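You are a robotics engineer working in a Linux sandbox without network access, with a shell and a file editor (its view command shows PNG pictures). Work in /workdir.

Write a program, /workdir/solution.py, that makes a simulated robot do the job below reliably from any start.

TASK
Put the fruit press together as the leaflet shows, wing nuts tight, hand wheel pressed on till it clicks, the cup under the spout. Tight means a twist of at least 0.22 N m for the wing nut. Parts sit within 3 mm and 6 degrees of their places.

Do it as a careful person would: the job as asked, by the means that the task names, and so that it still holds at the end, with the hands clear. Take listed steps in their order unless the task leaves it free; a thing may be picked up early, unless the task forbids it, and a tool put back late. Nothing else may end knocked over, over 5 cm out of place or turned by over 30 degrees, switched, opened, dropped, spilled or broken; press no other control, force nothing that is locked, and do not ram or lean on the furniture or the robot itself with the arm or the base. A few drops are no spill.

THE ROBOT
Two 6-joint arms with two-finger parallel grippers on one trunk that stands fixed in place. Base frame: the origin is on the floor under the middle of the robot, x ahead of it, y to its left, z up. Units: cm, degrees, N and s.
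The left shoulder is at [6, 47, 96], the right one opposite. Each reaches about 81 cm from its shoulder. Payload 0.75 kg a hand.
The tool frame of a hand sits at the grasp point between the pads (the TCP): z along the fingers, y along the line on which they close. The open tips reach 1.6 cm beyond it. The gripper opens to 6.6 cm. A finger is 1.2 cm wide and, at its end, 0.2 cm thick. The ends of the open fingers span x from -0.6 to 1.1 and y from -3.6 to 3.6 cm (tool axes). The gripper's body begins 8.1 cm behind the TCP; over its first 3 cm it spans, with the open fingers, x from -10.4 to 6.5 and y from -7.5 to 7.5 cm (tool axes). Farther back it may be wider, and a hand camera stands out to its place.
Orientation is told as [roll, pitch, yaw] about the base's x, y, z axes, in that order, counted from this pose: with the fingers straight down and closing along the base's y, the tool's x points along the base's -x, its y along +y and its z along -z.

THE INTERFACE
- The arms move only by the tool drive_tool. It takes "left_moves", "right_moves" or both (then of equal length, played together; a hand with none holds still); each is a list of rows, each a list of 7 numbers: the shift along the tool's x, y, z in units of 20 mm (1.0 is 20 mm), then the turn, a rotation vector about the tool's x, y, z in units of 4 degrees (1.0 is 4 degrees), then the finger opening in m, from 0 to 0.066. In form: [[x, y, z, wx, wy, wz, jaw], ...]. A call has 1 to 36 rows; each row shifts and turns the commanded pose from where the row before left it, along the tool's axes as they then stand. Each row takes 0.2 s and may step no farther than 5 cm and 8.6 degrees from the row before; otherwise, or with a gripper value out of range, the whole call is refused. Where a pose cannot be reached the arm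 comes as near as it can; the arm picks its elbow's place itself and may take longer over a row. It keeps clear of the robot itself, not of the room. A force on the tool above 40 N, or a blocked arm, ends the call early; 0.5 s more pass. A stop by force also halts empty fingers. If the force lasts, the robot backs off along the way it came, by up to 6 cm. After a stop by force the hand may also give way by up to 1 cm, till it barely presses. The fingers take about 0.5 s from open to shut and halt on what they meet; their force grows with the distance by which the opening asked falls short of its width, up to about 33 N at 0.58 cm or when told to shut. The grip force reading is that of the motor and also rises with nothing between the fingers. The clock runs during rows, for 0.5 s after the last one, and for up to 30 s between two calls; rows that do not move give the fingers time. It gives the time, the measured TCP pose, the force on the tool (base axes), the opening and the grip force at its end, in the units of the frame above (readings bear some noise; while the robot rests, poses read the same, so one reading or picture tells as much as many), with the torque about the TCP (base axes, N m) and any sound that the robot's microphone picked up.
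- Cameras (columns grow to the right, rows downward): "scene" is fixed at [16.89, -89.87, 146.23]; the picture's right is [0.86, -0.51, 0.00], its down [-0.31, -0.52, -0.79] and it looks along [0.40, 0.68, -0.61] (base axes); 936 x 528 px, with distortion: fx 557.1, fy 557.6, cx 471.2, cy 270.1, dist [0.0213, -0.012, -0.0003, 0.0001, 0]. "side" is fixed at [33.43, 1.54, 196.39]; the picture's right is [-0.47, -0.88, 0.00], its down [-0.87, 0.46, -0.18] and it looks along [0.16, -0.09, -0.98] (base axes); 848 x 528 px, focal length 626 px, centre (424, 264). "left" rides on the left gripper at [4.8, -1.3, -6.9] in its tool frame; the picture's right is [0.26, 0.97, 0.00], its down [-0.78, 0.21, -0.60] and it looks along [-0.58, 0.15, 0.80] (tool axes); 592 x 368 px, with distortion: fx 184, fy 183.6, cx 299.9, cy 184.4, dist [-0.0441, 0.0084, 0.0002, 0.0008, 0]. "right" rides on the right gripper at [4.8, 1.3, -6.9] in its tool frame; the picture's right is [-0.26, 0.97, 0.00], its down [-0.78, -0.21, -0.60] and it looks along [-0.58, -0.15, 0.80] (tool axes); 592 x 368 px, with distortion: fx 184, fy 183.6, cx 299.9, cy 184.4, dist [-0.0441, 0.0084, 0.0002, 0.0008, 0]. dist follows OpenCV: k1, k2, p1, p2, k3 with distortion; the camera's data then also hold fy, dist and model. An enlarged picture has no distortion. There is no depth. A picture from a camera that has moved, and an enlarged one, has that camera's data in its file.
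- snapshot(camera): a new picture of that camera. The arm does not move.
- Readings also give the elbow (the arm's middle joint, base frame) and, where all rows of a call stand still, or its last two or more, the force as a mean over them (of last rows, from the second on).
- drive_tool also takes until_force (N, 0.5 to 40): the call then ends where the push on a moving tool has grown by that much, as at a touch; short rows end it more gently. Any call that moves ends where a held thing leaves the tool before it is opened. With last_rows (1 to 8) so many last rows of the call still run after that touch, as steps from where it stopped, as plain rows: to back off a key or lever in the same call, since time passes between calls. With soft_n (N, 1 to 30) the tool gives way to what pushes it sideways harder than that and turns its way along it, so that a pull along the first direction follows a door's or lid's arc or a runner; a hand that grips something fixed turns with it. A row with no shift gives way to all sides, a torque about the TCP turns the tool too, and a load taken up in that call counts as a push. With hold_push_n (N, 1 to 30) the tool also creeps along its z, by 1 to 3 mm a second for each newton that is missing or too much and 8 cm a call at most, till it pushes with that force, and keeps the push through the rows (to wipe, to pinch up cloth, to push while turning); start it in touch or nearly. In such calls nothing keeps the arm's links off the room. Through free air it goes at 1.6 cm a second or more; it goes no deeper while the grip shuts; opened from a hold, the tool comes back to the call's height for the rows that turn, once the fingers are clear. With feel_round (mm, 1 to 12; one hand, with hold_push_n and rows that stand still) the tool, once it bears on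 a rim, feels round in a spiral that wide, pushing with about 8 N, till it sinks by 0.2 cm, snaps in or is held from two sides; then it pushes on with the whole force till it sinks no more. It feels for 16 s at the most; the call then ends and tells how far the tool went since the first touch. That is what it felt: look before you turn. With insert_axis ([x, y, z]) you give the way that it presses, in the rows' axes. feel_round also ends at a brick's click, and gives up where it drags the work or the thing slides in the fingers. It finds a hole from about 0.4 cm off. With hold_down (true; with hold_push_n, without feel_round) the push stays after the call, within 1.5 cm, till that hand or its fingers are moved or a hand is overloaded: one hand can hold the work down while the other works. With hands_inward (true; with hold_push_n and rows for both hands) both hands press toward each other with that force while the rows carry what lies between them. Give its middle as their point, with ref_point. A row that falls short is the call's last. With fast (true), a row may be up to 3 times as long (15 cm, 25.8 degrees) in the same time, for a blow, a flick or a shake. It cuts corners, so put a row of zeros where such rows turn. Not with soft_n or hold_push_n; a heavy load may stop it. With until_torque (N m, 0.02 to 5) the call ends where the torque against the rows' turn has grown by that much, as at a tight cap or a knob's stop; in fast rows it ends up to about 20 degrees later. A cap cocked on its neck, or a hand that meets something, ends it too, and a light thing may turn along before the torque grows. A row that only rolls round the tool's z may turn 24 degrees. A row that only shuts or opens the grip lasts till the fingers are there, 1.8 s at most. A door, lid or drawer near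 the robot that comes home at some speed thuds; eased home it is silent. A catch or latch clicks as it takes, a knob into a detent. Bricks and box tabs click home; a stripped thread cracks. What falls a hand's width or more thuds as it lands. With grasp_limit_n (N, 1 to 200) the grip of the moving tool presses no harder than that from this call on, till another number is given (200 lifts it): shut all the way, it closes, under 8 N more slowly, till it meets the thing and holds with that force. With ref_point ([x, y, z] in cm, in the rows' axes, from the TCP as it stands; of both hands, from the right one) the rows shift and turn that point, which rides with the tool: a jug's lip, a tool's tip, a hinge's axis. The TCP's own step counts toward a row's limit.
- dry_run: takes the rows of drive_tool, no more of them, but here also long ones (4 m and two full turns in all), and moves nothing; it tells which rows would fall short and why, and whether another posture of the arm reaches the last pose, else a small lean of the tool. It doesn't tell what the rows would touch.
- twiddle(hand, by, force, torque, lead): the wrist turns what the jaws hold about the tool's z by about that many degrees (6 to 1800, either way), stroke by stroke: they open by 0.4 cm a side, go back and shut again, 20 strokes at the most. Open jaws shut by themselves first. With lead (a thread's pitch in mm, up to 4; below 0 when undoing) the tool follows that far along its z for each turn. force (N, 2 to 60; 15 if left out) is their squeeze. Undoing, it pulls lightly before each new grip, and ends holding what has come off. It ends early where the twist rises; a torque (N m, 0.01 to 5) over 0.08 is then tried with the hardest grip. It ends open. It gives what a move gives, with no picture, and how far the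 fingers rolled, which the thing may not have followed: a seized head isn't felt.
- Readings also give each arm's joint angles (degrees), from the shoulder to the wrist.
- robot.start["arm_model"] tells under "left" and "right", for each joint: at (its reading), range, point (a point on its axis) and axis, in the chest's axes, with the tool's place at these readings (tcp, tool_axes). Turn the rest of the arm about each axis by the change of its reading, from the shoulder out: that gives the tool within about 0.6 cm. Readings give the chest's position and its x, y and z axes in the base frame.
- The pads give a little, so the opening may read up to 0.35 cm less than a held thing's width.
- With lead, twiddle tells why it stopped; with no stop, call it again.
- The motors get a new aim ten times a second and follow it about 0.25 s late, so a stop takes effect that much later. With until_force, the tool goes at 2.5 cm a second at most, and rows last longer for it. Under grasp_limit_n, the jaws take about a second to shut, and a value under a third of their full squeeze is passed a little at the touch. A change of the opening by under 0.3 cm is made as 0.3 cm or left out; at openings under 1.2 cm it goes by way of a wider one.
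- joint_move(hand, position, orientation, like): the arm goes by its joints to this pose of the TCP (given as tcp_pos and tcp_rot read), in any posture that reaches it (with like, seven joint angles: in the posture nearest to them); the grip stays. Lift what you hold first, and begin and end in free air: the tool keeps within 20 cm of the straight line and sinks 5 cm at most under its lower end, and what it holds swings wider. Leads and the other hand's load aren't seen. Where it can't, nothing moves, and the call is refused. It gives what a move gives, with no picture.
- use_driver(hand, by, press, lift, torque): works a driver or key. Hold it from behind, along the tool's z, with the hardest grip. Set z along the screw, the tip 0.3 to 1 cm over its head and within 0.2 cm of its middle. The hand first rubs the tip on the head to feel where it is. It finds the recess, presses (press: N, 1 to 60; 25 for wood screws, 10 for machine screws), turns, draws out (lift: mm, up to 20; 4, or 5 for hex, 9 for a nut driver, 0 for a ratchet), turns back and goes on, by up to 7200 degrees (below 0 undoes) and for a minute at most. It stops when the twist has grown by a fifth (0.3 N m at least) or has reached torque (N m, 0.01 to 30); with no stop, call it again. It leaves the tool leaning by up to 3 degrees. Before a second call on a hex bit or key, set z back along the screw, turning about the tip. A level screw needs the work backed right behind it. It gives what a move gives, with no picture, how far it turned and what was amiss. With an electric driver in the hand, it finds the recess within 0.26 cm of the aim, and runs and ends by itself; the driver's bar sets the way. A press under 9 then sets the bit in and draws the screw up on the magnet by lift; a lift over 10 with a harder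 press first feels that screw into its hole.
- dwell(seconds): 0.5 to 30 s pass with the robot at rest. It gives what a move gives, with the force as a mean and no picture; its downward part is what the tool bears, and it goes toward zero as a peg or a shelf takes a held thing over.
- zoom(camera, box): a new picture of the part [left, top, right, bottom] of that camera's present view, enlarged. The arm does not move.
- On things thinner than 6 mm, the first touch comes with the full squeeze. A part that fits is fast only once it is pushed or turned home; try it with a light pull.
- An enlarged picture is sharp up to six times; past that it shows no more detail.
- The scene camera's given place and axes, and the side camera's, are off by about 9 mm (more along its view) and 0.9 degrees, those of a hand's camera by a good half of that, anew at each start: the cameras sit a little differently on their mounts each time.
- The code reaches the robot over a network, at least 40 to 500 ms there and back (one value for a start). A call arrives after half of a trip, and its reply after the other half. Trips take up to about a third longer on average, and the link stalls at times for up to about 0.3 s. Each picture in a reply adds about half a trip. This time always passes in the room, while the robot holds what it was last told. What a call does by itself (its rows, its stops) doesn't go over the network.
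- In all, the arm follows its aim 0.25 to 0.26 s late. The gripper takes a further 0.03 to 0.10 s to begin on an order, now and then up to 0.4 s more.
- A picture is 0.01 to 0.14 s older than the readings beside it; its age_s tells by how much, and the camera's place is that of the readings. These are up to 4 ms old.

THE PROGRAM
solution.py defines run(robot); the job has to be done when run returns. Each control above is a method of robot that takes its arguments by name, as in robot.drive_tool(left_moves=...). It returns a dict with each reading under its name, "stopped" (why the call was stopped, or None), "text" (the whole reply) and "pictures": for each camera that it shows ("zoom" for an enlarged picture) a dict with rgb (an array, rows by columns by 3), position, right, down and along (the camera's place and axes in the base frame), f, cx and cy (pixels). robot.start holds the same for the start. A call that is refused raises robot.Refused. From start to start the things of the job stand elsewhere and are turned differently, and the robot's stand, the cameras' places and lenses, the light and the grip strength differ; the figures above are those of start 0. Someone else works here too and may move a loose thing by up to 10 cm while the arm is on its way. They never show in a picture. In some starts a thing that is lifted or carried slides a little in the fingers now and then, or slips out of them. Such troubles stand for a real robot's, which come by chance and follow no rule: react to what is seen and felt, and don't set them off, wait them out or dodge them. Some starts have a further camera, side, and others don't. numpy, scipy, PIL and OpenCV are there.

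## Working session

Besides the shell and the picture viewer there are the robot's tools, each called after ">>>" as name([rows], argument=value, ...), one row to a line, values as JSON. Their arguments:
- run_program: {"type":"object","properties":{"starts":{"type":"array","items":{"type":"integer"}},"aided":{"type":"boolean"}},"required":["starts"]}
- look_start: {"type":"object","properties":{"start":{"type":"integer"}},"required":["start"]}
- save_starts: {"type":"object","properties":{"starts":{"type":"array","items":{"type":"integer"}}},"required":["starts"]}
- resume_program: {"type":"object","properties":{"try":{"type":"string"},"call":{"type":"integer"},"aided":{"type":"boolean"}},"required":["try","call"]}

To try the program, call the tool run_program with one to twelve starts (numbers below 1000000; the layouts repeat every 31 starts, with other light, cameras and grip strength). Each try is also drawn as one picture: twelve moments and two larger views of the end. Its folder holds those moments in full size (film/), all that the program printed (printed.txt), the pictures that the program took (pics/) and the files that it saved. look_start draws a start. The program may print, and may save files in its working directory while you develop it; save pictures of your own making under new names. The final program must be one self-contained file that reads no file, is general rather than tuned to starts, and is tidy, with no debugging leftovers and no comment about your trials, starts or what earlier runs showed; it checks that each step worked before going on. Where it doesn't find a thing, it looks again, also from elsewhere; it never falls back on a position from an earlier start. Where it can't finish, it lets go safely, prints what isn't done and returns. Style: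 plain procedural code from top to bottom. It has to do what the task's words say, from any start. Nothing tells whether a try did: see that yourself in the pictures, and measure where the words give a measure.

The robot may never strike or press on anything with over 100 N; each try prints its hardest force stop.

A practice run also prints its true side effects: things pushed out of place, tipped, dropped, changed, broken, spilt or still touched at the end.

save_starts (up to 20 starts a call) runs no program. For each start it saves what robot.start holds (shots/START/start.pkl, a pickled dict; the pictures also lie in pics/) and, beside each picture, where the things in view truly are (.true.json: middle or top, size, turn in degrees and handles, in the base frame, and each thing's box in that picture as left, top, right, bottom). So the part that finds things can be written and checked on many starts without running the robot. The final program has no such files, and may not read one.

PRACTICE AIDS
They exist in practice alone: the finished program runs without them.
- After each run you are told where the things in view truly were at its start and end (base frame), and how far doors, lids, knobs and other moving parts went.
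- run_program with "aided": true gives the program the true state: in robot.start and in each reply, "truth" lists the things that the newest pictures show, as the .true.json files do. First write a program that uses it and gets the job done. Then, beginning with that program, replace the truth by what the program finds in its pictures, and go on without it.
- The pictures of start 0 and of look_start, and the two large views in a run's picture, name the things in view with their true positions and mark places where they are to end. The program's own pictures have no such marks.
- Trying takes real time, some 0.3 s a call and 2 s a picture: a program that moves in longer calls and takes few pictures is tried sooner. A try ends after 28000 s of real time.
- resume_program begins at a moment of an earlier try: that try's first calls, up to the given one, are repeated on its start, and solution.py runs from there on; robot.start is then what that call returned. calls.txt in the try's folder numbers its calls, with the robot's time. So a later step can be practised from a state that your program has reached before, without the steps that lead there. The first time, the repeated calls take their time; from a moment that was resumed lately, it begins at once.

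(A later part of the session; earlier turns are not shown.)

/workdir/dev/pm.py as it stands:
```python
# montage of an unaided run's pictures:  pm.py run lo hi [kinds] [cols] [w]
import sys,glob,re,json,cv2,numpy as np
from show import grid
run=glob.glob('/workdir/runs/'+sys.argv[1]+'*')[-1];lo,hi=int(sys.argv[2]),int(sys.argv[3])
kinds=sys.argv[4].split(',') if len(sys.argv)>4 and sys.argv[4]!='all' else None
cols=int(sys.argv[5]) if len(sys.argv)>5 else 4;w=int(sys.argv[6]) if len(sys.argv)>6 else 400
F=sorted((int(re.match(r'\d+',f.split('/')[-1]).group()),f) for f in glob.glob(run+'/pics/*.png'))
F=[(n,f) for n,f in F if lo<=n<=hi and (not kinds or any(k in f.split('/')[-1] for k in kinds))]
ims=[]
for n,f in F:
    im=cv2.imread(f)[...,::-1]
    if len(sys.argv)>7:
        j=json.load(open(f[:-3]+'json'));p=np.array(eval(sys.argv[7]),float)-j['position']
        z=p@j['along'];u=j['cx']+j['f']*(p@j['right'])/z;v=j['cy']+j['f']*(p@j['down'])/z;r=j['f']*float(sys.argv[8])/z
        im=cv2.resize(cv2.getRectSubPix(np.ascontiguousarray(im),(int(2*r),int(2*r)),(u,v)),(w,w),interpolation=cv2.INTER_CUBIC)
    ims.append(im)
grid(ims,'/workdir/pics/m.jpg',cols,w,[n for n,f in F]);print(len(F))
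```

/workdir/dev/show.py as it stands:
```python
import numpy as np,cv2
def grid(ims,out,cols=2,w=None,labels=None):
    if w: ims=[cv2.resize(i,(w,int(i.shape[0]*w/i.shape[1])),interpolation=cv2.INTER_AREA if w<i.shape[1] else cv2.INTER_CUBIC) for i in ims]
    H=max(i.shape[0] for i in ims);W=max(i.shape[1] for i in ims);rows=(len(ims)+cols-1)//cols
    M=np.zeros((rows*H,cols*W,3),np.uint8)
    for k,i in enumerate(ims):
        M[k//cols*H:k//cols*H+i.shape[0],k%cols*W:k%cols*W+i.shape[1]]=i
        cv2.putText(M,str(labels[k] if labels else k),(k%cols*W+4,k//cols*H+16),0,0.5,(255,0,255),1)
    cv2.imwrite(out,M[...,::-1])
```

>>> run_program(starts=[1036,1037,1038,1039,1040,1041,1042,1043,1044,1045,1046])

```text
start 1036: the program ran to its end; ended at 2511 s after 1505 calls; force stops 4, the hardest at 48 N; side effects: none; picture: runs/072_start1036/film.png
truly, at the start (base frame, cm): oak stave middle [50.5, 38.6, 79.3], turned -89.0 degrees; oak stave middle [50.6, 33.4, 79.3], turned -89.0 degrees; oak stave middle [50.7, 28.2, 79.3], turned -89.0 degrees; oak stave middle [50.8, 23.0, 79.3], turned -89.0 degrees; oak stave middle [50.9, 17.8, 79.3], turned -89.0 degrees; oak stave middle [50.5, -23.7, 79.3], turned -99.0 degrees; oak stave middle [49.7, -28.9, 79.3], turned -99.0 degrees; oak stave middle [49.0, -34.0, 79.3], turned -99.0 degrees; oak stave middle [48.2, -39.2, 79.3], turned -99.0 degrees; oak stave middle [47.4, -44.3, 79.3], turned -99.0 degrees; post sleeve middle [43.6, 19.7, 77.0], turned 179.0 degrees; post sleeve middle [67.1, -6.5, 77.0], turned -78.0 degrees; strainer disc middle [43.3, 50.2, 75.5], turned -15.0 degrees; basket hoop middle [65.9, -30.0, 74.7], turned 9.0 degrees; press yoke middle [64.6,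 30.3, 79.3], turned -99.0 degrees; enamel juice cup middle [65.8, 8.0, 75.9], turned -140.0 degrees
truly, at the end (base frame, cm): oak stave middle [60.3, -1.7, 84.1], turned -107.0 degrees; oak stave middle [51.7, -4.5, 84.1], turned -36.0 degrees; oak stave middle [49.7, 1.7, 84.1], turned -108.0 degrees; oak stave middle [55.0, 5.6, 84.1], turned 0.0 degrees; oak stave middle [49.7, -1.7, 84.1], turned -71.0 degrees; oak stave middle [51.7, 4.5, 84.1], turned -144.0 degrees; oak stave middle [58.3, -4.5, 84.1], turned -144.0 degrees; oak stave middle [55.0, -5.6, 84.1], turned 0.0 degrees; oak stave middle [60.3, 1.7, 84.1], turned -72.0 degrees; oak stave middle [58.3, 4.5, 84.1], turned -36.0 degrees; post sleeve middle [55.1, 9.8, 88.8], turned -141.0 degrees; post sleeve middle [55.0, -9.8, 88.8], turned -127.0 degrees; strainer disc middle [55.0, -0.1, 81.1], turned -35.0 degrees; basket hoop middle [55.0, -0.2, 88.2], turned -16.0 degrees; press yoke middle [55.1, 0.0, 94.9], turned -90.0 degrees; enamel juice cup middle [42.7, -0.1, 76.2], turned -122.0 degrees
trying again: the cup slipped out of the fingers
a wing nut is tight: 0.54 N m, 9.3 mm down its post
a wing nut is tight: 0.70 N m, 9.4 mm down its post
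the hand wheel has clicked
the press is put together

start 1037: the program ran to its end; ended at 2469 s after 1466 calls; force stops 2, the hardest at 40 N; side effects: none; picture: runs/072_start1037/film.png
truly, at the start (base frame, cm): oak stave middle [48.4, 32.6, 79.3], turned -105.0 degrees; oak stave middle [47.0, 27.5, 79.3], turned -105.0 degrees; oak stave middle [45.6, 22.5, 79.3], turned -105.0 degrees; oak stave middle [44.3, 17.5, 79.3], turned -105.0 degrees; oak stave middle [42.9, 12.5, 79.3], turned -105.0 degrees; oak stave middle [44.8, -32.5, 79.3], turned -84.0 degrees; oak stave middle [45.3, -37.7, 79.3], turned -84.0 degrees; oak stave middle [45.9, -42.9, 79.3], turned -84.0 degrees; oak stave middle [46.4, -48.1, 79.3], turned -84.0 degrees; oak stave middle [46.9, -53.2, 79.3], turned -84.0 degrees; post sleeve middle [40.2, -25.9, 77.0], turned 157.0 degrees; post sleeve middle [38.6, -18.8, 77.0], turned -41.0 degrees; strainer disc middle [31.2, 30.5, 75.5], turned 130.0 degrees; basket hoop middle [67.1, -38.8, 74.7], turned -21.0 degrees; press yoke middle [61.6, 15.0, 79.3], turned 82.0 degrees; enamel juice cup middle [37.8, 3.9, 75.9], turned -120.0 degrees
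truly, at the end (base frame, cm): oak stave middle [46.7, -5.5, 84.1], turned -144.0 degrees; oak stave middle [46.7, -14.5, 84.1], turned -36.0 degrees; oak stave middle [44.7, -8.3, 84.1], turned -108.0 degrees; oak stave middle [50.0, -15.6, 84.1], turned -180.0 degrees; oak stave middle [50.0, -4.4, 84.1], turned 180.0 degrees; oak stave middle [44.7, -11.7, 84.1], turned -72.0 degrees; oak stave middle [59.5, -6.6, 74.5], turned 19.0 degrees; oak stave middle [55.3, -8.3, 84.1], turned 108.0 degrees; oak stave middle [55.4, -11.7, 84.1], turned 72.0 degrees; oak stave middle [53.3, -14.6, 84.1], turned 36.0 degrees; post sleeve middle [50.0, -19.8, 88.8], turned 173.0 degrees; post sleeve middle [50.0, -0.1, 88.8], turned -61.0 degrees; strainer disc middle [50.1, -10.2, 81.1], turned 172.0 degrees; basket hoop middle [50.0, -10.0, 88.2], turned 74.0 degrees; press yoke middle [50.1, -10.0, 94.9], turned 90.0 degrees; enamel juice cup middle [37.9, -10.0, 76.2], turned 98.0 degrees
trying again: the stave sits askew
trying again: the arm met something on its way
a wing nut is tight: 0.70 N m, 9.0 mm down its post
a wing nut is tight: 0.63 N m, 8.8 mm down its post
the hand wheel has clicked
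trying again: the cup slipped out of the fingers
the press is put together

start 1038: the program ran to its end; ended at 2519 s after 1499 calls; force stops 0; side effects: none; picture: runs/072_start1038/film.png
truly, at the start (base frame, cm): oak stave middle [45.6, 32.9, 79.3], turned -92.0 degrees; oak stave middle [45.5, 27.7, 79.3], turned -92.0 degrees; oak stave middle [45.4, 22.5, 79.3], turned -92.0 degrees; oak stave middle [45.2, 17.3, 79.3], turned -92.0 degrees; oak stave middle [45.1, 12.1, 79.3], turned -92.0 degrees; oak stave middle [39.0, -18.2, 79.3], turned -70.0 degrees; oak stave middle [40.8, -23.1, 79.3], turned -70.0 degrees; oak stave middle [42.6, -28.0, 79.3], turned -70.0 degrees; oak stave middle [44.4, -32.8, 79.3], turned -70.0 degrees; oak stave middle [46.2, -37.7, 79.3], turned -70.0 degrees; post sleeve middle [37.0, 18.2, 77.0], turned -1.0 degrees; post sleeve middle [30.7, -38.0, 77.0], turned 110.0 degrees; strainer disc middle [45.5, 48.0, 75.5], turned 176.0 degrees; basket hoop middle [72.8, -33.0, 74.7], turned -23.0 degrees; press yoke middle [60.0, 22.3, 79.3], turned -66.0 degrees; enamel juice cup middle [35.1, 7.2, 75.9], turned 71.0 degrees
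truly, at the end (base frame, cm): oak stave middle [50.0, 0.6, 84.1], turned 1.0 degrees; oak stave middle [46.7, -0.5, 84.1], turned -144.0 degrees; oak stave middle [46.7, -9.5, 84.1], turned -36.0 degrees; oak stave middle [44.7, -3.2, 84.1], turned -108.0 degrees; oak stave middle [44.7, -6.7, 84.1], turned -72.0 degrees; oak stave middle [53.3, -0.4, 84.1], turned -36.0 degrees; oak stave middle [55.4, -3.3, 84.1], turned 108.0 degrees; oak stave middle [55.3, -6.7, 84.1], turned 72.0 degrees; oak stave middle [53.3, -9.5, 84.1], turned -144.0 degrees; oak stave middle [50.0, -10.6, 84.1], turned 0.0 degrees; post sleeve middle [50.0, 4.8, 88.8], turned 35.0 degrees; post sleeve middle [50.1, -14.8, 88.8], turned -148.0 degrees; strainer disc middle [50.1, -5.2, 81.1], turned 138.0 degrees; basket hoop middle [50.0, -5.0, 88.2], turned -43.0 degrees; press yoke middle [50.1, -5.0, 94.9], turned -90.0 degrees; enamel juice cup middle [37.8, -5.0, 76.2], turned 40.0 degrees
a wing nut is tight: 0.70 N m, 9.0 mm down its post
a wing nut is tight: 0.70 N m, 8.8 mm down its post
the hand wheel has clicked
trying again: the cup did not go in
the press is put together

start 1039: the program ran to its end; ended at 2120 s after 1290 calls; force stops 0; side effects: none; picture: runs/072_start1039/film.png
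truly, at the start (base frame, cm): oak stave middle [47.6, 34.3, 79.3], turned -93.0 degrees; oak stave middle [47.3, 29.1, 79.3], turned -93.0 degrees; oak stave middle [47.0, 23.9, 79.3], turned -93.0 degrees; oak stave middle [46.7, 18.7, 79.3], turned -93.0 degrees; oak stave middle [46.4, 13.5, 79.3], turned -93.0 degrees; oak stave middle [38.5, -13.8, 79.3], turned -75.0 degrees; oak stave middle [39.9, -18.8, 79.3], turned -75.0 degrees; oak stave middle [41.3, -23.8, 79.3], turned -75.0 degrees; oak stave middle [42.7, -28.8, 79.3], turned -75.0 degrees; oak stave middle [44.0, -33.8, 79.3], turned -75.0 degrees; post sleeve middle [30.5, 14.0, 77.0], turned 2.0 degrees; post sleeve middle [37.7, 4.9, 77.0], turned -51.0 degrees; strainer disc middle [39.0, 48.3, 75.5], turned 95.0 degrees; basket hoop middle [71.1, -33.1, 74.7], turned 135.0 degrees; press yoke middle [58.1, 21.0, 79.3], turned -89.0 degrees; enamel juice cup middle [37.6, 22.9, 75.9], turned -4.0 degrees
truly, at the end (base frame, cm): oak stave middle [46.7, -0.5, 84.1], turned -144.0 degrees; oak stave middle [46.7, -9.5, 84.1], turned -35.0 degrees; oak stave middle [44.6, -6.7, 84.1], turned -72.0 degrees; oak stave middle [44.7, -3.3, 84.1], turned -108.0 degrees; oak stave middle [50.0, -10.6, 84.1], turned -180.0 degrees; oak stave middle [50.0, 0.7, 84.1], turned 0.0 degrees; oak stave middle [53.3, -9.5, 84.1], turned -144.0 degrees; oak stave middle [55.3, -6.7, 84.1], turned 73.0 degrees; oak stave middle [55.3, -3.2, 84.1], turned -72.0 degrees; oak stave middle [53.3, -0.4, 84.1], turned -36.0 degrees; post sleeve middle [50.0, -14.8, 88.8], turned -38.0 degrees; post sleeve middle [50.0, 4.7, 88.8], turned -27.0 degrees; strainer disc middle [50.1, -5.0, 81.1], turned 92.0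 degrees; basket hoop middle [49.9, -5.0, 88.2], turned -157.0 degrees; press yoke middle [50.1, -5.0, 94.9], turned -90.0 degrees; enamel juice cup middle [37.8, -4.9, 76.2], turned -62.0 degrees
trying again: the strainer slipped out of the fingers
trying again: the nut has shifted
a wing nut is tight: 0.54 N m, 9.3 mm down its post
a wing nut is tight: 0.62 N m, 9.0 mm down its post
the hand wheel has clicked
the press is put together

start 1040: the program ran to its end; ended at 2437 s after 1447 calls; force stops 3, the hardest at 40 N; side effects: none; picture: runs/072_start1040/film.png
truly, at the start (base frame, cm): oak stave middle [58.5, 48.7, 79.3], turned -80.0 degrees; oak stave middle [59.3, 43.6, 79.3], turned -80.0 degrees; oak stave middle [60.2, 38.5, 79.3], turned -80.0 degrees; oak stave middle [61.0, 33.3, 79.3], turned -80.0 degrees; oak stave middle [61.9, 28.2, 79.3], turned -80.0 degrees; oak stave middle [55.9, -18.6, 79.3], turned -89.0 degrees; oak stave middle [56.0, -23.8, 79.3], turned -89.0 degrees; oak stave middle [56.1, -29.0, 79.3], turned -89.0 degrees; oak stave middle [56.2, -34.2, 79.3], turned -89.0 degrees; oak stave middle [56.3, -39.4, 79.3], turned -89.0 degrees; post sleeve middle [52.6, 15.1, 77.0], turned -49.0 degrees; post sleeve middle [50.9, -2.2, 77.0], turned -150.0 degrees; strainer disc middle [47.2, 44.5, 75.5], turned 168.0 degrees; basket hoop middle [69.5, -36.8, 74.7], turned 175.0 degrees; press yoke middle [72.8, 30.4, 79.3], turned -92.0 degrees; enamel juice cup middle [43.9, 19.5, 75.9], turned -113.0 degrees
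truly, at the end (base frame, cm): oak stave middle [65.3, 6.7, 84.1], turned -72.0 degrees; oak stave middle [63.3, 0.4, 84.1], turned -144.0 degrees; oak stave middle [65.4, 3.3, 84.1], turned -108.0 degrees; oak stave middle [63.3, 9.6, 84.1], turned -36.0 degrees; oak stave middle [60.0, 10.6, 84.1], turned 0.0 degrees; oak stave middle [56.7, 0.4, 84.1], turned -36.0 degrees; oak stave middle [54.7, 3.2, 84.1], turned -72.0 degrees; oak stave middle [54.7, 6.7, 84.1], turned -109.0 degrees; oak stave middle [56.8, 9.5, 84.1], turned -144.0 degrees; oak stave middle [60.0, -0.6, 84.1], turned 180.0 degrees; post sleeve middle [60.1, 14.8, 88.8], turned -14.0 degrees; post sleeve middle [60.0, -4.8, 88.8], turned -136.0 degrees; strainer disc middle [60.2, 4.9, 81.1], turned 135.0 degrees; basket hoop middle [60.1, 4.9, 88.2], turned -114.0 degrees; press yoke middle [60.1, 5.0, 94.9], turned -90.0 degrees; enamel juice cup middle [47.7, 5.1, 76.2], turned 79.0 degrees
trying again: the stave did not go in
a wing nut is tight: 0.65 N m, 9.3 mm down its post
a wing nut is tight: 0.53 N m, 8.8 mm down its post
the hand wheel has clicked
the press is put together

start 1041: the program ran to its end; ended at 2625 s after 1214 calls; force stops 0; side effects: none; picture: runs/072_start1041/film.png
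truly, at the start (base frame, cm): oak stave middle [40.4, 32.4, 79.3], turned -90.0 degrees; oak stave middle [40.5, 27.2, 79.3], turned -90.0 degrees; oak stave middle [40.5, 22.0, 79.3], turned -90.0 degrees; oak stave middle [40.5, 16.8, 79.3], turned -90.0 degrees; oak stave middle [40.6, 11.6, 79.3], turned -90.0 degrees; oak stave middle [40.8, -33.1, 79.3], turned -90.0 degrees; oak stave middle [40.9, -38.3, 79.3], turned -90.0 degrees; oak stave middle [40.9, -43.5, 79.3], turned -90.0 degrees; oak stave middle [40.9, -48.7, 79.3], turned -90.0 degrees; oak stave middle [41.0, -53.9, 79.3], turned -90.0 degrees; post sleeve middle [51.7, 4.1, 77.0], turned -151.0 degrees; post sleeve middle [27.5, -23.1, 77.0], turned 180.0 degrees; strainer disc middle [28.5, 34.0, 75.5], turned 156.0 degrees; basket hoop middle [65.4, -42.5, 74.7], turned 171.0 degrees; press yoke middle [52.4, 20.0, 79.3], turned 97.0 degrees; enamel juice cup middle [36.4, -20.2, 75.9], turned -40.0 degrees
truly, at the end (base frame, cm): oak stave middle [41.7, -14.5, 84.1], turned -36.0 degrees; oak stave middle [39.7, -8.2, 84.1], turned -108.0 degrees; oak stave middle [39.7, -11.7, 84.1], turned -72.0 degrees; oak stave middle [41.7, -5.5, 84.1], turned -145.0 degrees; oak stave middle [45.0, -15.6, 84.1], turned 179.0 degrees; oak stave middle [48.3, -5.5, 84.1], turned -36.0 degrees; oak stave middle [50.3, -8.3, 84.1], turned 109.0 degrees; oak stave middle [50.3, -11.7, 84.1], turned 74.0 degrees; oak stave middle [48.3, -14.5, 84.1], turned 36.0 degrees; post sleeve middle [45.0, -0.2, 88.8], turned -142.0 degrees; post sleeve middle [45.0, -19.9, 88.8], turned 175.0 degrees; strainer disc middle [44.9, -10.0, 81.1], turned -127.0 degrees; basket hoop middle [45.1, -10.0, 88.2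], turned -146.0 degrees; press yoke middle [45.1, -10.0, 94.9], turned 90.0 degrees; enamel juice cup middle [32.8, -10.0, 76.2], turned -148.0 degrees; wing nut middle [45.0, -0.2, 94.3], turned -18.0 degrees
trying again: the hoop is not where it was
a wing nut is tight: 0.63 N m, 9.1 mm down its post
trying again: the wing nut is still loose
a wing nut is tight: 0.70 N m, 8.4 mm down its post
the hand wheel has clicked
the press is put together

start 1042: the program ran to its end; ended at 614 s after 346 calls; force stops 0; side effects: fp strainer on the floor; picture: runs/072_start1042/film.png
truly, at the start (base frame, cm): oak stave middle [56.8, 38.5, 79.3], turned -90.0 degrees; oak stave middle [56.8, 33.3, 79.3], turned -90.0 degrees; oak stave middle [56.7, 28.1, 79.3], turned -90.0 degrees; oak stave middle [56.7, 22.9, 79.3], turned -90.0 degrees; oak stave middle [56.7, 17.7, 79.3], turned -90.0 degrees; oak stave middle [59.7, -24.2, 79.3], turned -93.0 degrees; oak stave middle [59.4, -29.4, 79.3], turned -93.0 degrees; oak stave middle [59.1, -34.5, 79.3], turned -93.0 degrees; oak stave middle [58.9, -39.7, 79.3], turned -93.0 degrees; oak stave middle [58.6, -44.9, 79.3], turned -93.0 degrees; post sleeve middle [59.6, 8.2, 77.0], turned 91.0 degrees; post sleeve middle [60.6, -12.8, 77.0], turned -161.0 degrees; strainer disc middle [44.2, 35.2, 75.5], turned -57.0 degrees; basket hoop middle [75.8, -27.0, 74.7], turned -153.0 degrees; press yoke middle [74.1, 12.7, 79.3], turned 71.0 degrees; enamel juice cup middle [49.5, 5.0, 75.9], turned 110.0 degrees
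truly, at the end (base frame, cm): oak stave middle [56.8, 38.5, 79.3], turned -90.0 degrees; oak stave middle [56.8, 33.3, 79.3], turned -90.0 degrees; oak stave middle [56.7, 28.1, 79.3], turned -90.0 degrees; oak stave middle [56.7, 22.9, 79.3], turned -90.0 degrees; oak stave middle [56.7, 17.7, 79.3], turned -90.0 degrees; oak stave middle [59.7, -24.2, 79.3], turned -93.0 degrees; oak stave middle [59.4, -29.4, 79.3], turned -93.0 degrees; oak stave middle [59.1, -34.5, 79.3], turned -93.0 degrees; oak stave middle [58.9, -39.7, 79.3], turned -93.0 degrees; oak stave middle [58.6, -44.9, 79.3], turned -93.0 degrees; post sleeve middle [59.6, 8.2, 77.0], turned 91.0 degrees; post sleeve middle [60.6, -12.8, 77.0], turned -161.0 degrees; basket hoop middle [75.8, -27.0, 74.7], turned -153.0 degrees; press yoke middle [74.1, 12.7, 79.3], turned 71.0 degrees; enamel juice cup middle [49.5, 5.0, 75.9], turned 110.0 degrees; wing nut middle [55.8, 46.3, 74.8], turned 120.0 degrees
trying again: no strainer was found
trying again: no arm can bring the strainer to its place
trying again: no arm can bring the strainer to its place
trying again: no arm can bring the strainer to its place
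trying again: no arm can bring the strainer to its place
trying again: no arm can bring the strainer to its place
trying again: no arm can bring the strainer to its place
trying again: no arm can bring the strainer to its place
trying again: no arm can bring the strainer to its place
giving up: the strainer could not be put in its place; not done: the strainer, the staves, the hoop, the left sleeve, the right sleeve, the yoke, the left wing nut, the right wing nut, the hand wheel, the cup

start 1043: the program ran to its end; ended at 2570 s after 1371 calls; force stops 2, the hardest at 47 N; side effects: none; picture: runs/072_start1043/film.png
truly, at the start (base frame, cm): oak stave middle [47.7, 34.1, 79.3], turned -92.0 degrees; oak stave middle [47.5, 28.9, 79.3], turned -92.0 degrees; oak stave middle [47.3, 23.7, 79.3], turned -92.0 degrees; oak stave middle [47.1, 18.6, 79.3], turned -92.0 degrees; oak stave middle [47.0, 13.4, 79.3], turned -92.0 degrees; oak stave middle [45.5, -28.4, 79.3], turned -93.0 degrees; oak stave middle [45.2, -33.5, 79.3], turned -93.0 degrees; oak stave middle [45.0, -38.7, 79.3], turned -93.0 degrees; oak stave middle [44.7, -43.9, 79.3], turned -93.0 degrees; oak stave middle [44.4, -49.1, 79.3], turned -93.0 degrees; post sleeve middle [44.6, -1.5, 77.0], turned -97.0 degrees; post sleeve middle [54.5, -23.0, 77.0], turned 30.0 degrees; strainer disc middle [33.3, 29.4, 75.5], turned 124.0 degrees; basket hoop middle [71.2, -37.7, 74.7], turned 133.0 degrees; press yoke middle [59.7, 9.4, 79.3], turned 94.0 degrees; enamel juice cup middle [32.2, -0.7, 75.9], turned -2.0 degrees
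truly, at the end (base frame, cm): oak stave middle [46.7, -5.4, 84.1], turned -144.0 degrees; oak stave middle [46.7, -14.5, 84.1], turned -36.0 degrees; oak stave middle [44.7, -8.3, 84.1], turned -108.0 degrees; oak stave middle [50.0, -15.6, 84.1], turned -180.0 degrees; oak stave middle [44.7, -11.7, 84.1], turned -72.0 degrees; oak stave middle [53.3, -5.4, 84.1], turned -35.0 degrees; oak stave middle [50.0, -4.4, 84.1], turned 180.0 degrees; oak stave middle [53.3, -14.5, 84.1], turned -144.0 degrees; oak stave middle [55.3, -8.2, 84.1], turned -72.0 degrees; post sleeve middle [50.0, -0.2, 88.8], turned -91.0 degrees; post sleeve middle [50.0, -19.7, 88.8], turned -48.0 degrees; strainer disc middle [50.1, -10.0, 81.1], turned 139.0 degrees; basket hoop middle [50.1, -10.0, 88.2], turned -164.0 degrees; press yoke middle [50.1, -10.0, 94.9], turned 90.0 degrees; enamel juice cup middle [37.8, -10.1, 76.2], turned -18.0 degrees; wing nut middle [50.0, -0.2, 94.3], turned 29.0 degrees
a wing nut is tight: 0.70 N m, 9.2 mm down its post
a wing nut is tight: 0.65 N m, 9.1 mm down its post
the hand wheel has clicked
the press is put together

start 1044: the program ran to its end; ended at 2356 s after 1243 calls; force stops 0; side effects: none; picture: runs/072_start1044/film.png
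truly, at the start (base frame, cm): oak stave middle [40.6, 32.5, 79.3], turned -89.0 degrees; oak stave middle [40.7, 27.3, 79.3], turned -89.0 degrees; oak stave middle [40.7, 22.1, 79.3], turned -89.0 degrees; oak stave middle [40.8, 16.9, 79.3], turned -89.0 degrees; oak stave middle [40.9, 11.7, 79.3], turned -89.0 degrees; oak stave middle [42.3, -32.4, 79.3], turned -99.0 degrees; oak stave middle [41.5, -37.6, 79.3], turned -99.0 degrees; oak stave middle [40.8, -42.7, 79.3], turned -99.0 degrees; oak stave middle [40.0, -47.9, 79.3], turned -99.0 degrees; oak stave middle [39.2, -53.0, 79.3], turned -99.0 degrees; post sleeve middle [32.1, 17.1, 77.0], turned -142.0 degrees; post sleeve middle [61.5, -18.7, 77.0], turned -145.0 degrees; strainer disc middle [27.6, 26.8, 75.5], turned -13.0 degrees; basket hoop middle [61.3, -44.3, 74.7], turned 46.0 degrees; press yoke middle [58.7, 27.8, 79.3], turned 177.0 degrees; enamel juice cup middle [37.8, -24.5, 75.9], turned -117.0 degrees
truly, at the end (base frame, cm): oak stave middle [45.0, -4.4, 84.1], turned 1.0 degrees; oak stave middle [41.7, -14.5, 84.1], turned -34.0 degrees; oak stave middle [39.7, -8.2, 84.1], turned -108.0 degrees; oak stave middle [39.7, -11.7, 84.1], turned -72.0 degrees; oak stave middle [41.7, -5.5, 84.1], turned -144.0 degrees; oak stave middle [48.3, -5.5, 84.1], turned -36.0 degrees; oak stave middle [50.4, -8.3, 84.1], turned 110.0 degrees; oak stave middle [48.3, -14.6, 84.1], turned -144.0 degrees; oak stave middle [50.3, -11.7, 84.1], turned -107.0 degrees; oak stave middle [45.0, -15.6, 84.1], turned -180.0 degrees; post sleeve middle [45.0, -19.8, 88.8], turned -163.0 degrees; post sleeve middle [45.1, -0.2, 88.8], turned -117.0 degrees; strainer disc middle [45.1, -10.0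, 81.1], turned 72.0 degrees; basket hoop middle [45.0, -9.9, 88.2], turned 93.0 degrees; press yoke middle [45.1, -10.0, 94.9], turned 90.0 degrees; enamel juice cup middle [32.7, -9.9, 76.2], turned 115.0 degrees
trying again: the hoop is not where it was
a wing nut is tight: 0.41 N m, 9.3 mm down its post
a wing nut is tight: 0.62 N m, 8.7 mm down its post
the hand wheel has clicked
the press is put together

start 1045: the program ran to its end; ended at 2733 s after 1278 calls; force stops 0; side effects: none; picture: runs/072_start1045/film.png
truly, at the start (base frame, cm): oak stave middle [45.2, 40.3, 79.3], turned -87.0 degrees; oak stave middle [45.5, 35.1, 79.3], turned -87.0 degrees; oak stave middle [45.8, 29.9, 79.3], turned -87.0 degrees; oak stave middle [46.0, 24.8, 79.3], turned -87.0 degrees; oak stave middle [46.3, 19.6, 79.3], turned -87.0 degrees; oak stave middle [46.0, -19.6, 79.3], turned -90.0 degrees; oak stave middle [46.0, -24.8, 79.3], turned -90.0 degrees; oak stave middle [46.0, -30.0, 79.3], turned -90.0 degrees; oak stave middle [46.0, -35.2, 79.3], turned -90.0 degrees; oak stave middle [46.0, -40.4, 79.3], turned -90.0 degrees; post sleeve middle [53.5, 21.0, 77.0], turned 60.0 degrees; post sleeve middle [62.7, -10.6, 77.0], turned 109.0 degrees; strainer disc middle [30.2, 50.6, 75.5], turned 35.0 degrees; basket hoop middle [59.5, -25.9, 74.7], turned 9.0 degrees; press yoke middle [58.0, 41.9, 79.3], turned 101.0 degrees; enamel juice cup middle [35.5, 12.4, 75.9], turned -19.0 degrees
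truly, at the end (base frame, cm): oak stave middle [44.7, -1.8, 84.1], turned -72.0 degrees; oak stave middle [55.3, 1.8, 84.1], turned 108.0 degrees; oak stave middle [50.0, 5.6, 84.1], turned 1.0 degrees; oak stave middle [44.7, 1.7, 84.1], turned -108.0 degrees; oak stave middle [53.3, -4.5, 84.1], turned -144.0 degrees; oak stave middle [46.8, 4.6, 84.1], turned -144.0 degrees; oak stave middle [55.3, -1.7, 84.1], turned 71.0 degrees; oak stave middle [50.0, -5.6, 84.1], turned 179.0 degrees; oak stave middle [46.7, -4.6, 84.1], turned -36.0 degrees; post sleeve middle [50.0, 9.9, 88.8], turned 50.0 degrees; post sleeve middle [50.0, -9.8, 88.8], turned 102.0 degrees; strainer disc middle [50.1, -0.1, 81.1], turned 18.0 degrees; basket hoop middle [50.0, -0.1, 88.2], turned -29.0 degrees; press yoke middle [50.1, 0.0, 94.9], turned 90.0 degrees; enamel juice cup middle [37.8, 0.0, 76.2], turned -45.0 degrees; wing nut middle [50.0, 9.8, 94.3], turned 32.0 degrees
trying again: the strainer is not where it was
a wing nut is tight: 0.49 N m, 9.0 mm down its post
a wing nut is tight: 0.70 N m, 9.3 mm down its post
the hand wheel has clicked
the press is put together

start 1046: the program ran to its end; ended at 2358 s after 1462 calls; force stops 0; side effects: none; picture: runs/072_start1046/film.png
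truly, at the start (base frame, cm): oak stave middle [45.1, 37.3, 79.3], turned -83.0 degrees; oak stave middle [45.7, 32.1, 79.3], turned -83.0 degrees; oak stave middle [46.3, 26.9, 79.3], turned -83.0 degrees; oak stave middle [46.9, 21.8, 79.3], turned -83.0 degrees; oak stave middle [47.5, 16.6, 79.3], turned -83.0 degrees; oak stave middle [45.6, -25.5, 79.3], turned -91.0 degrees; oak stave middle [45.5, -30.7, 79.3], turned -91.0 degrees; oak stave middle [45.5, -35.9, 79.3], turned -91.0 degrees; oak stave middle [45.4, -41.1, 79.3], turned -91.0 degrees; oak stave middle [45.4, -46.3, 79.3], turned -91.0 degrees; post sleeve middle [34.2, 27.3, 77.0], turned -96.0 degrees; post sleeve middle [58.3, -20.3, 77.0], turned 105.0 degrees; strainer disc middle [65.2, 32.1, 75.5], turned -97.0 degrees; basket hoop middle [64.3, -45.2, 74.7], turned 150.0 degrees; press yoke middle [60.2, 5.6, 79.3], turned -102.0 degrees; enamel juice cup middle [32.9, 0.1, 75.9], turned -1.0 degrees
truly, at the end (base frame, cm): oak stave middle [46.7, -0.5, 84.1], turned -145.0 degrees; oak stave middle [44.7, -6.7, 84.1], turned -72.0 degrees; oak stave middle [46.7, -9.5, 84.1], turned -37.0 degrees; oak stave middle [50.0, -10.6, 84.1], turned 180.0 degrees; oak stave middle [44.6, -3.3, 84.1], turned -108.0 degrees; oak stave middle [55.3, -6.7, 84.1], turned 72.0 degrees; oak stave middle [53.3, -0.5, 84.1], turned -36.0 degrees; oak stave middle [55.3, -3.3, 84.1], turned 108.0 degrees; oak stave middle [53.3, -9.5, 84.1], turned -145.0 degrees; post sleeve middle [50.0, 4.7, 88.8], turned -92.0 degrees; post sleeve middle [50.0, -14.8, 88.8], turned 169.0 degrees; strainer disc middle [50.1, -5.2, 81.1], turned -27.0 degrees; basket hoop middle [50.0, -4.9, 88.2], turned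 -148.0 degrees; press yoke middle [50.1, -5.1, 94.9], turned -90.0 degrees; enamel juice cup middle [37.9, -5.0, 76.2], turned 46.0 degrees; wing nut middle [50.0, 4.8, 94.3], turned 17.0 degrees
a wing nut is tight: 0.70 N m, 8.9 mm down its post
a wing nut is tight: 0.55 N m, 9.0 mm down its post
the hand wheel has clicked
trying again: the cup did not go in
the press is put together
```

```bash
cd /workdir/dev; awk '$4!="drive_tool" && $4!="zoom" {printf "%s@%d:%s ",$1,$2,substr($4,1,4)}' ../runs/072_start1042/calls.txt; echo; python pm.py 072_start1042 0 160 all 10 190
```

```text
1@1:join 2@2:join 3@3:join 4@4:join 5@4:snap 6@5:snap 7@6:join 8@6:snap 9@7:join 10@7:snap 11@9:join 12@9:snap 13@11:join 14@11:snap 15@13:join 16@14:join 17@14:snap 18@15:join 19@15:snap 20@17:join 21@17:snap 22@19:join 23@19:snap 24@21:join 52@78:snap 53@78:snap 65@112:snap 66@112:snap 85@150:snap 86@150:snap 103@186:snap 104@186:snap 122@223:snap 123@223:snap 143@265:snap 144@265:snap 161@285:snap 162@285:snap 164@288:snap 166@290:snap 168@293:snap 170@295:snap 173@300:snap 175@302:snap 177@304:snap 179@306:snap 217@358:snap 218@358:snap 221@366:snap 222@366:snap 224@369:snap 226@371:snap 228@373:snap 230@375:snap 233@380:snap 235@382:snap 237@385:snap 239@386:snap 252@407:snap 253@408:snap 292@461:snap 293@462:snap 301@481:snap 302@481:snap 310@501:snap 311@501:snap 319@528:snap 320@528:snap 328@553:snap 329@553:snap 337@580:snap 338@580:snap 
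78
```

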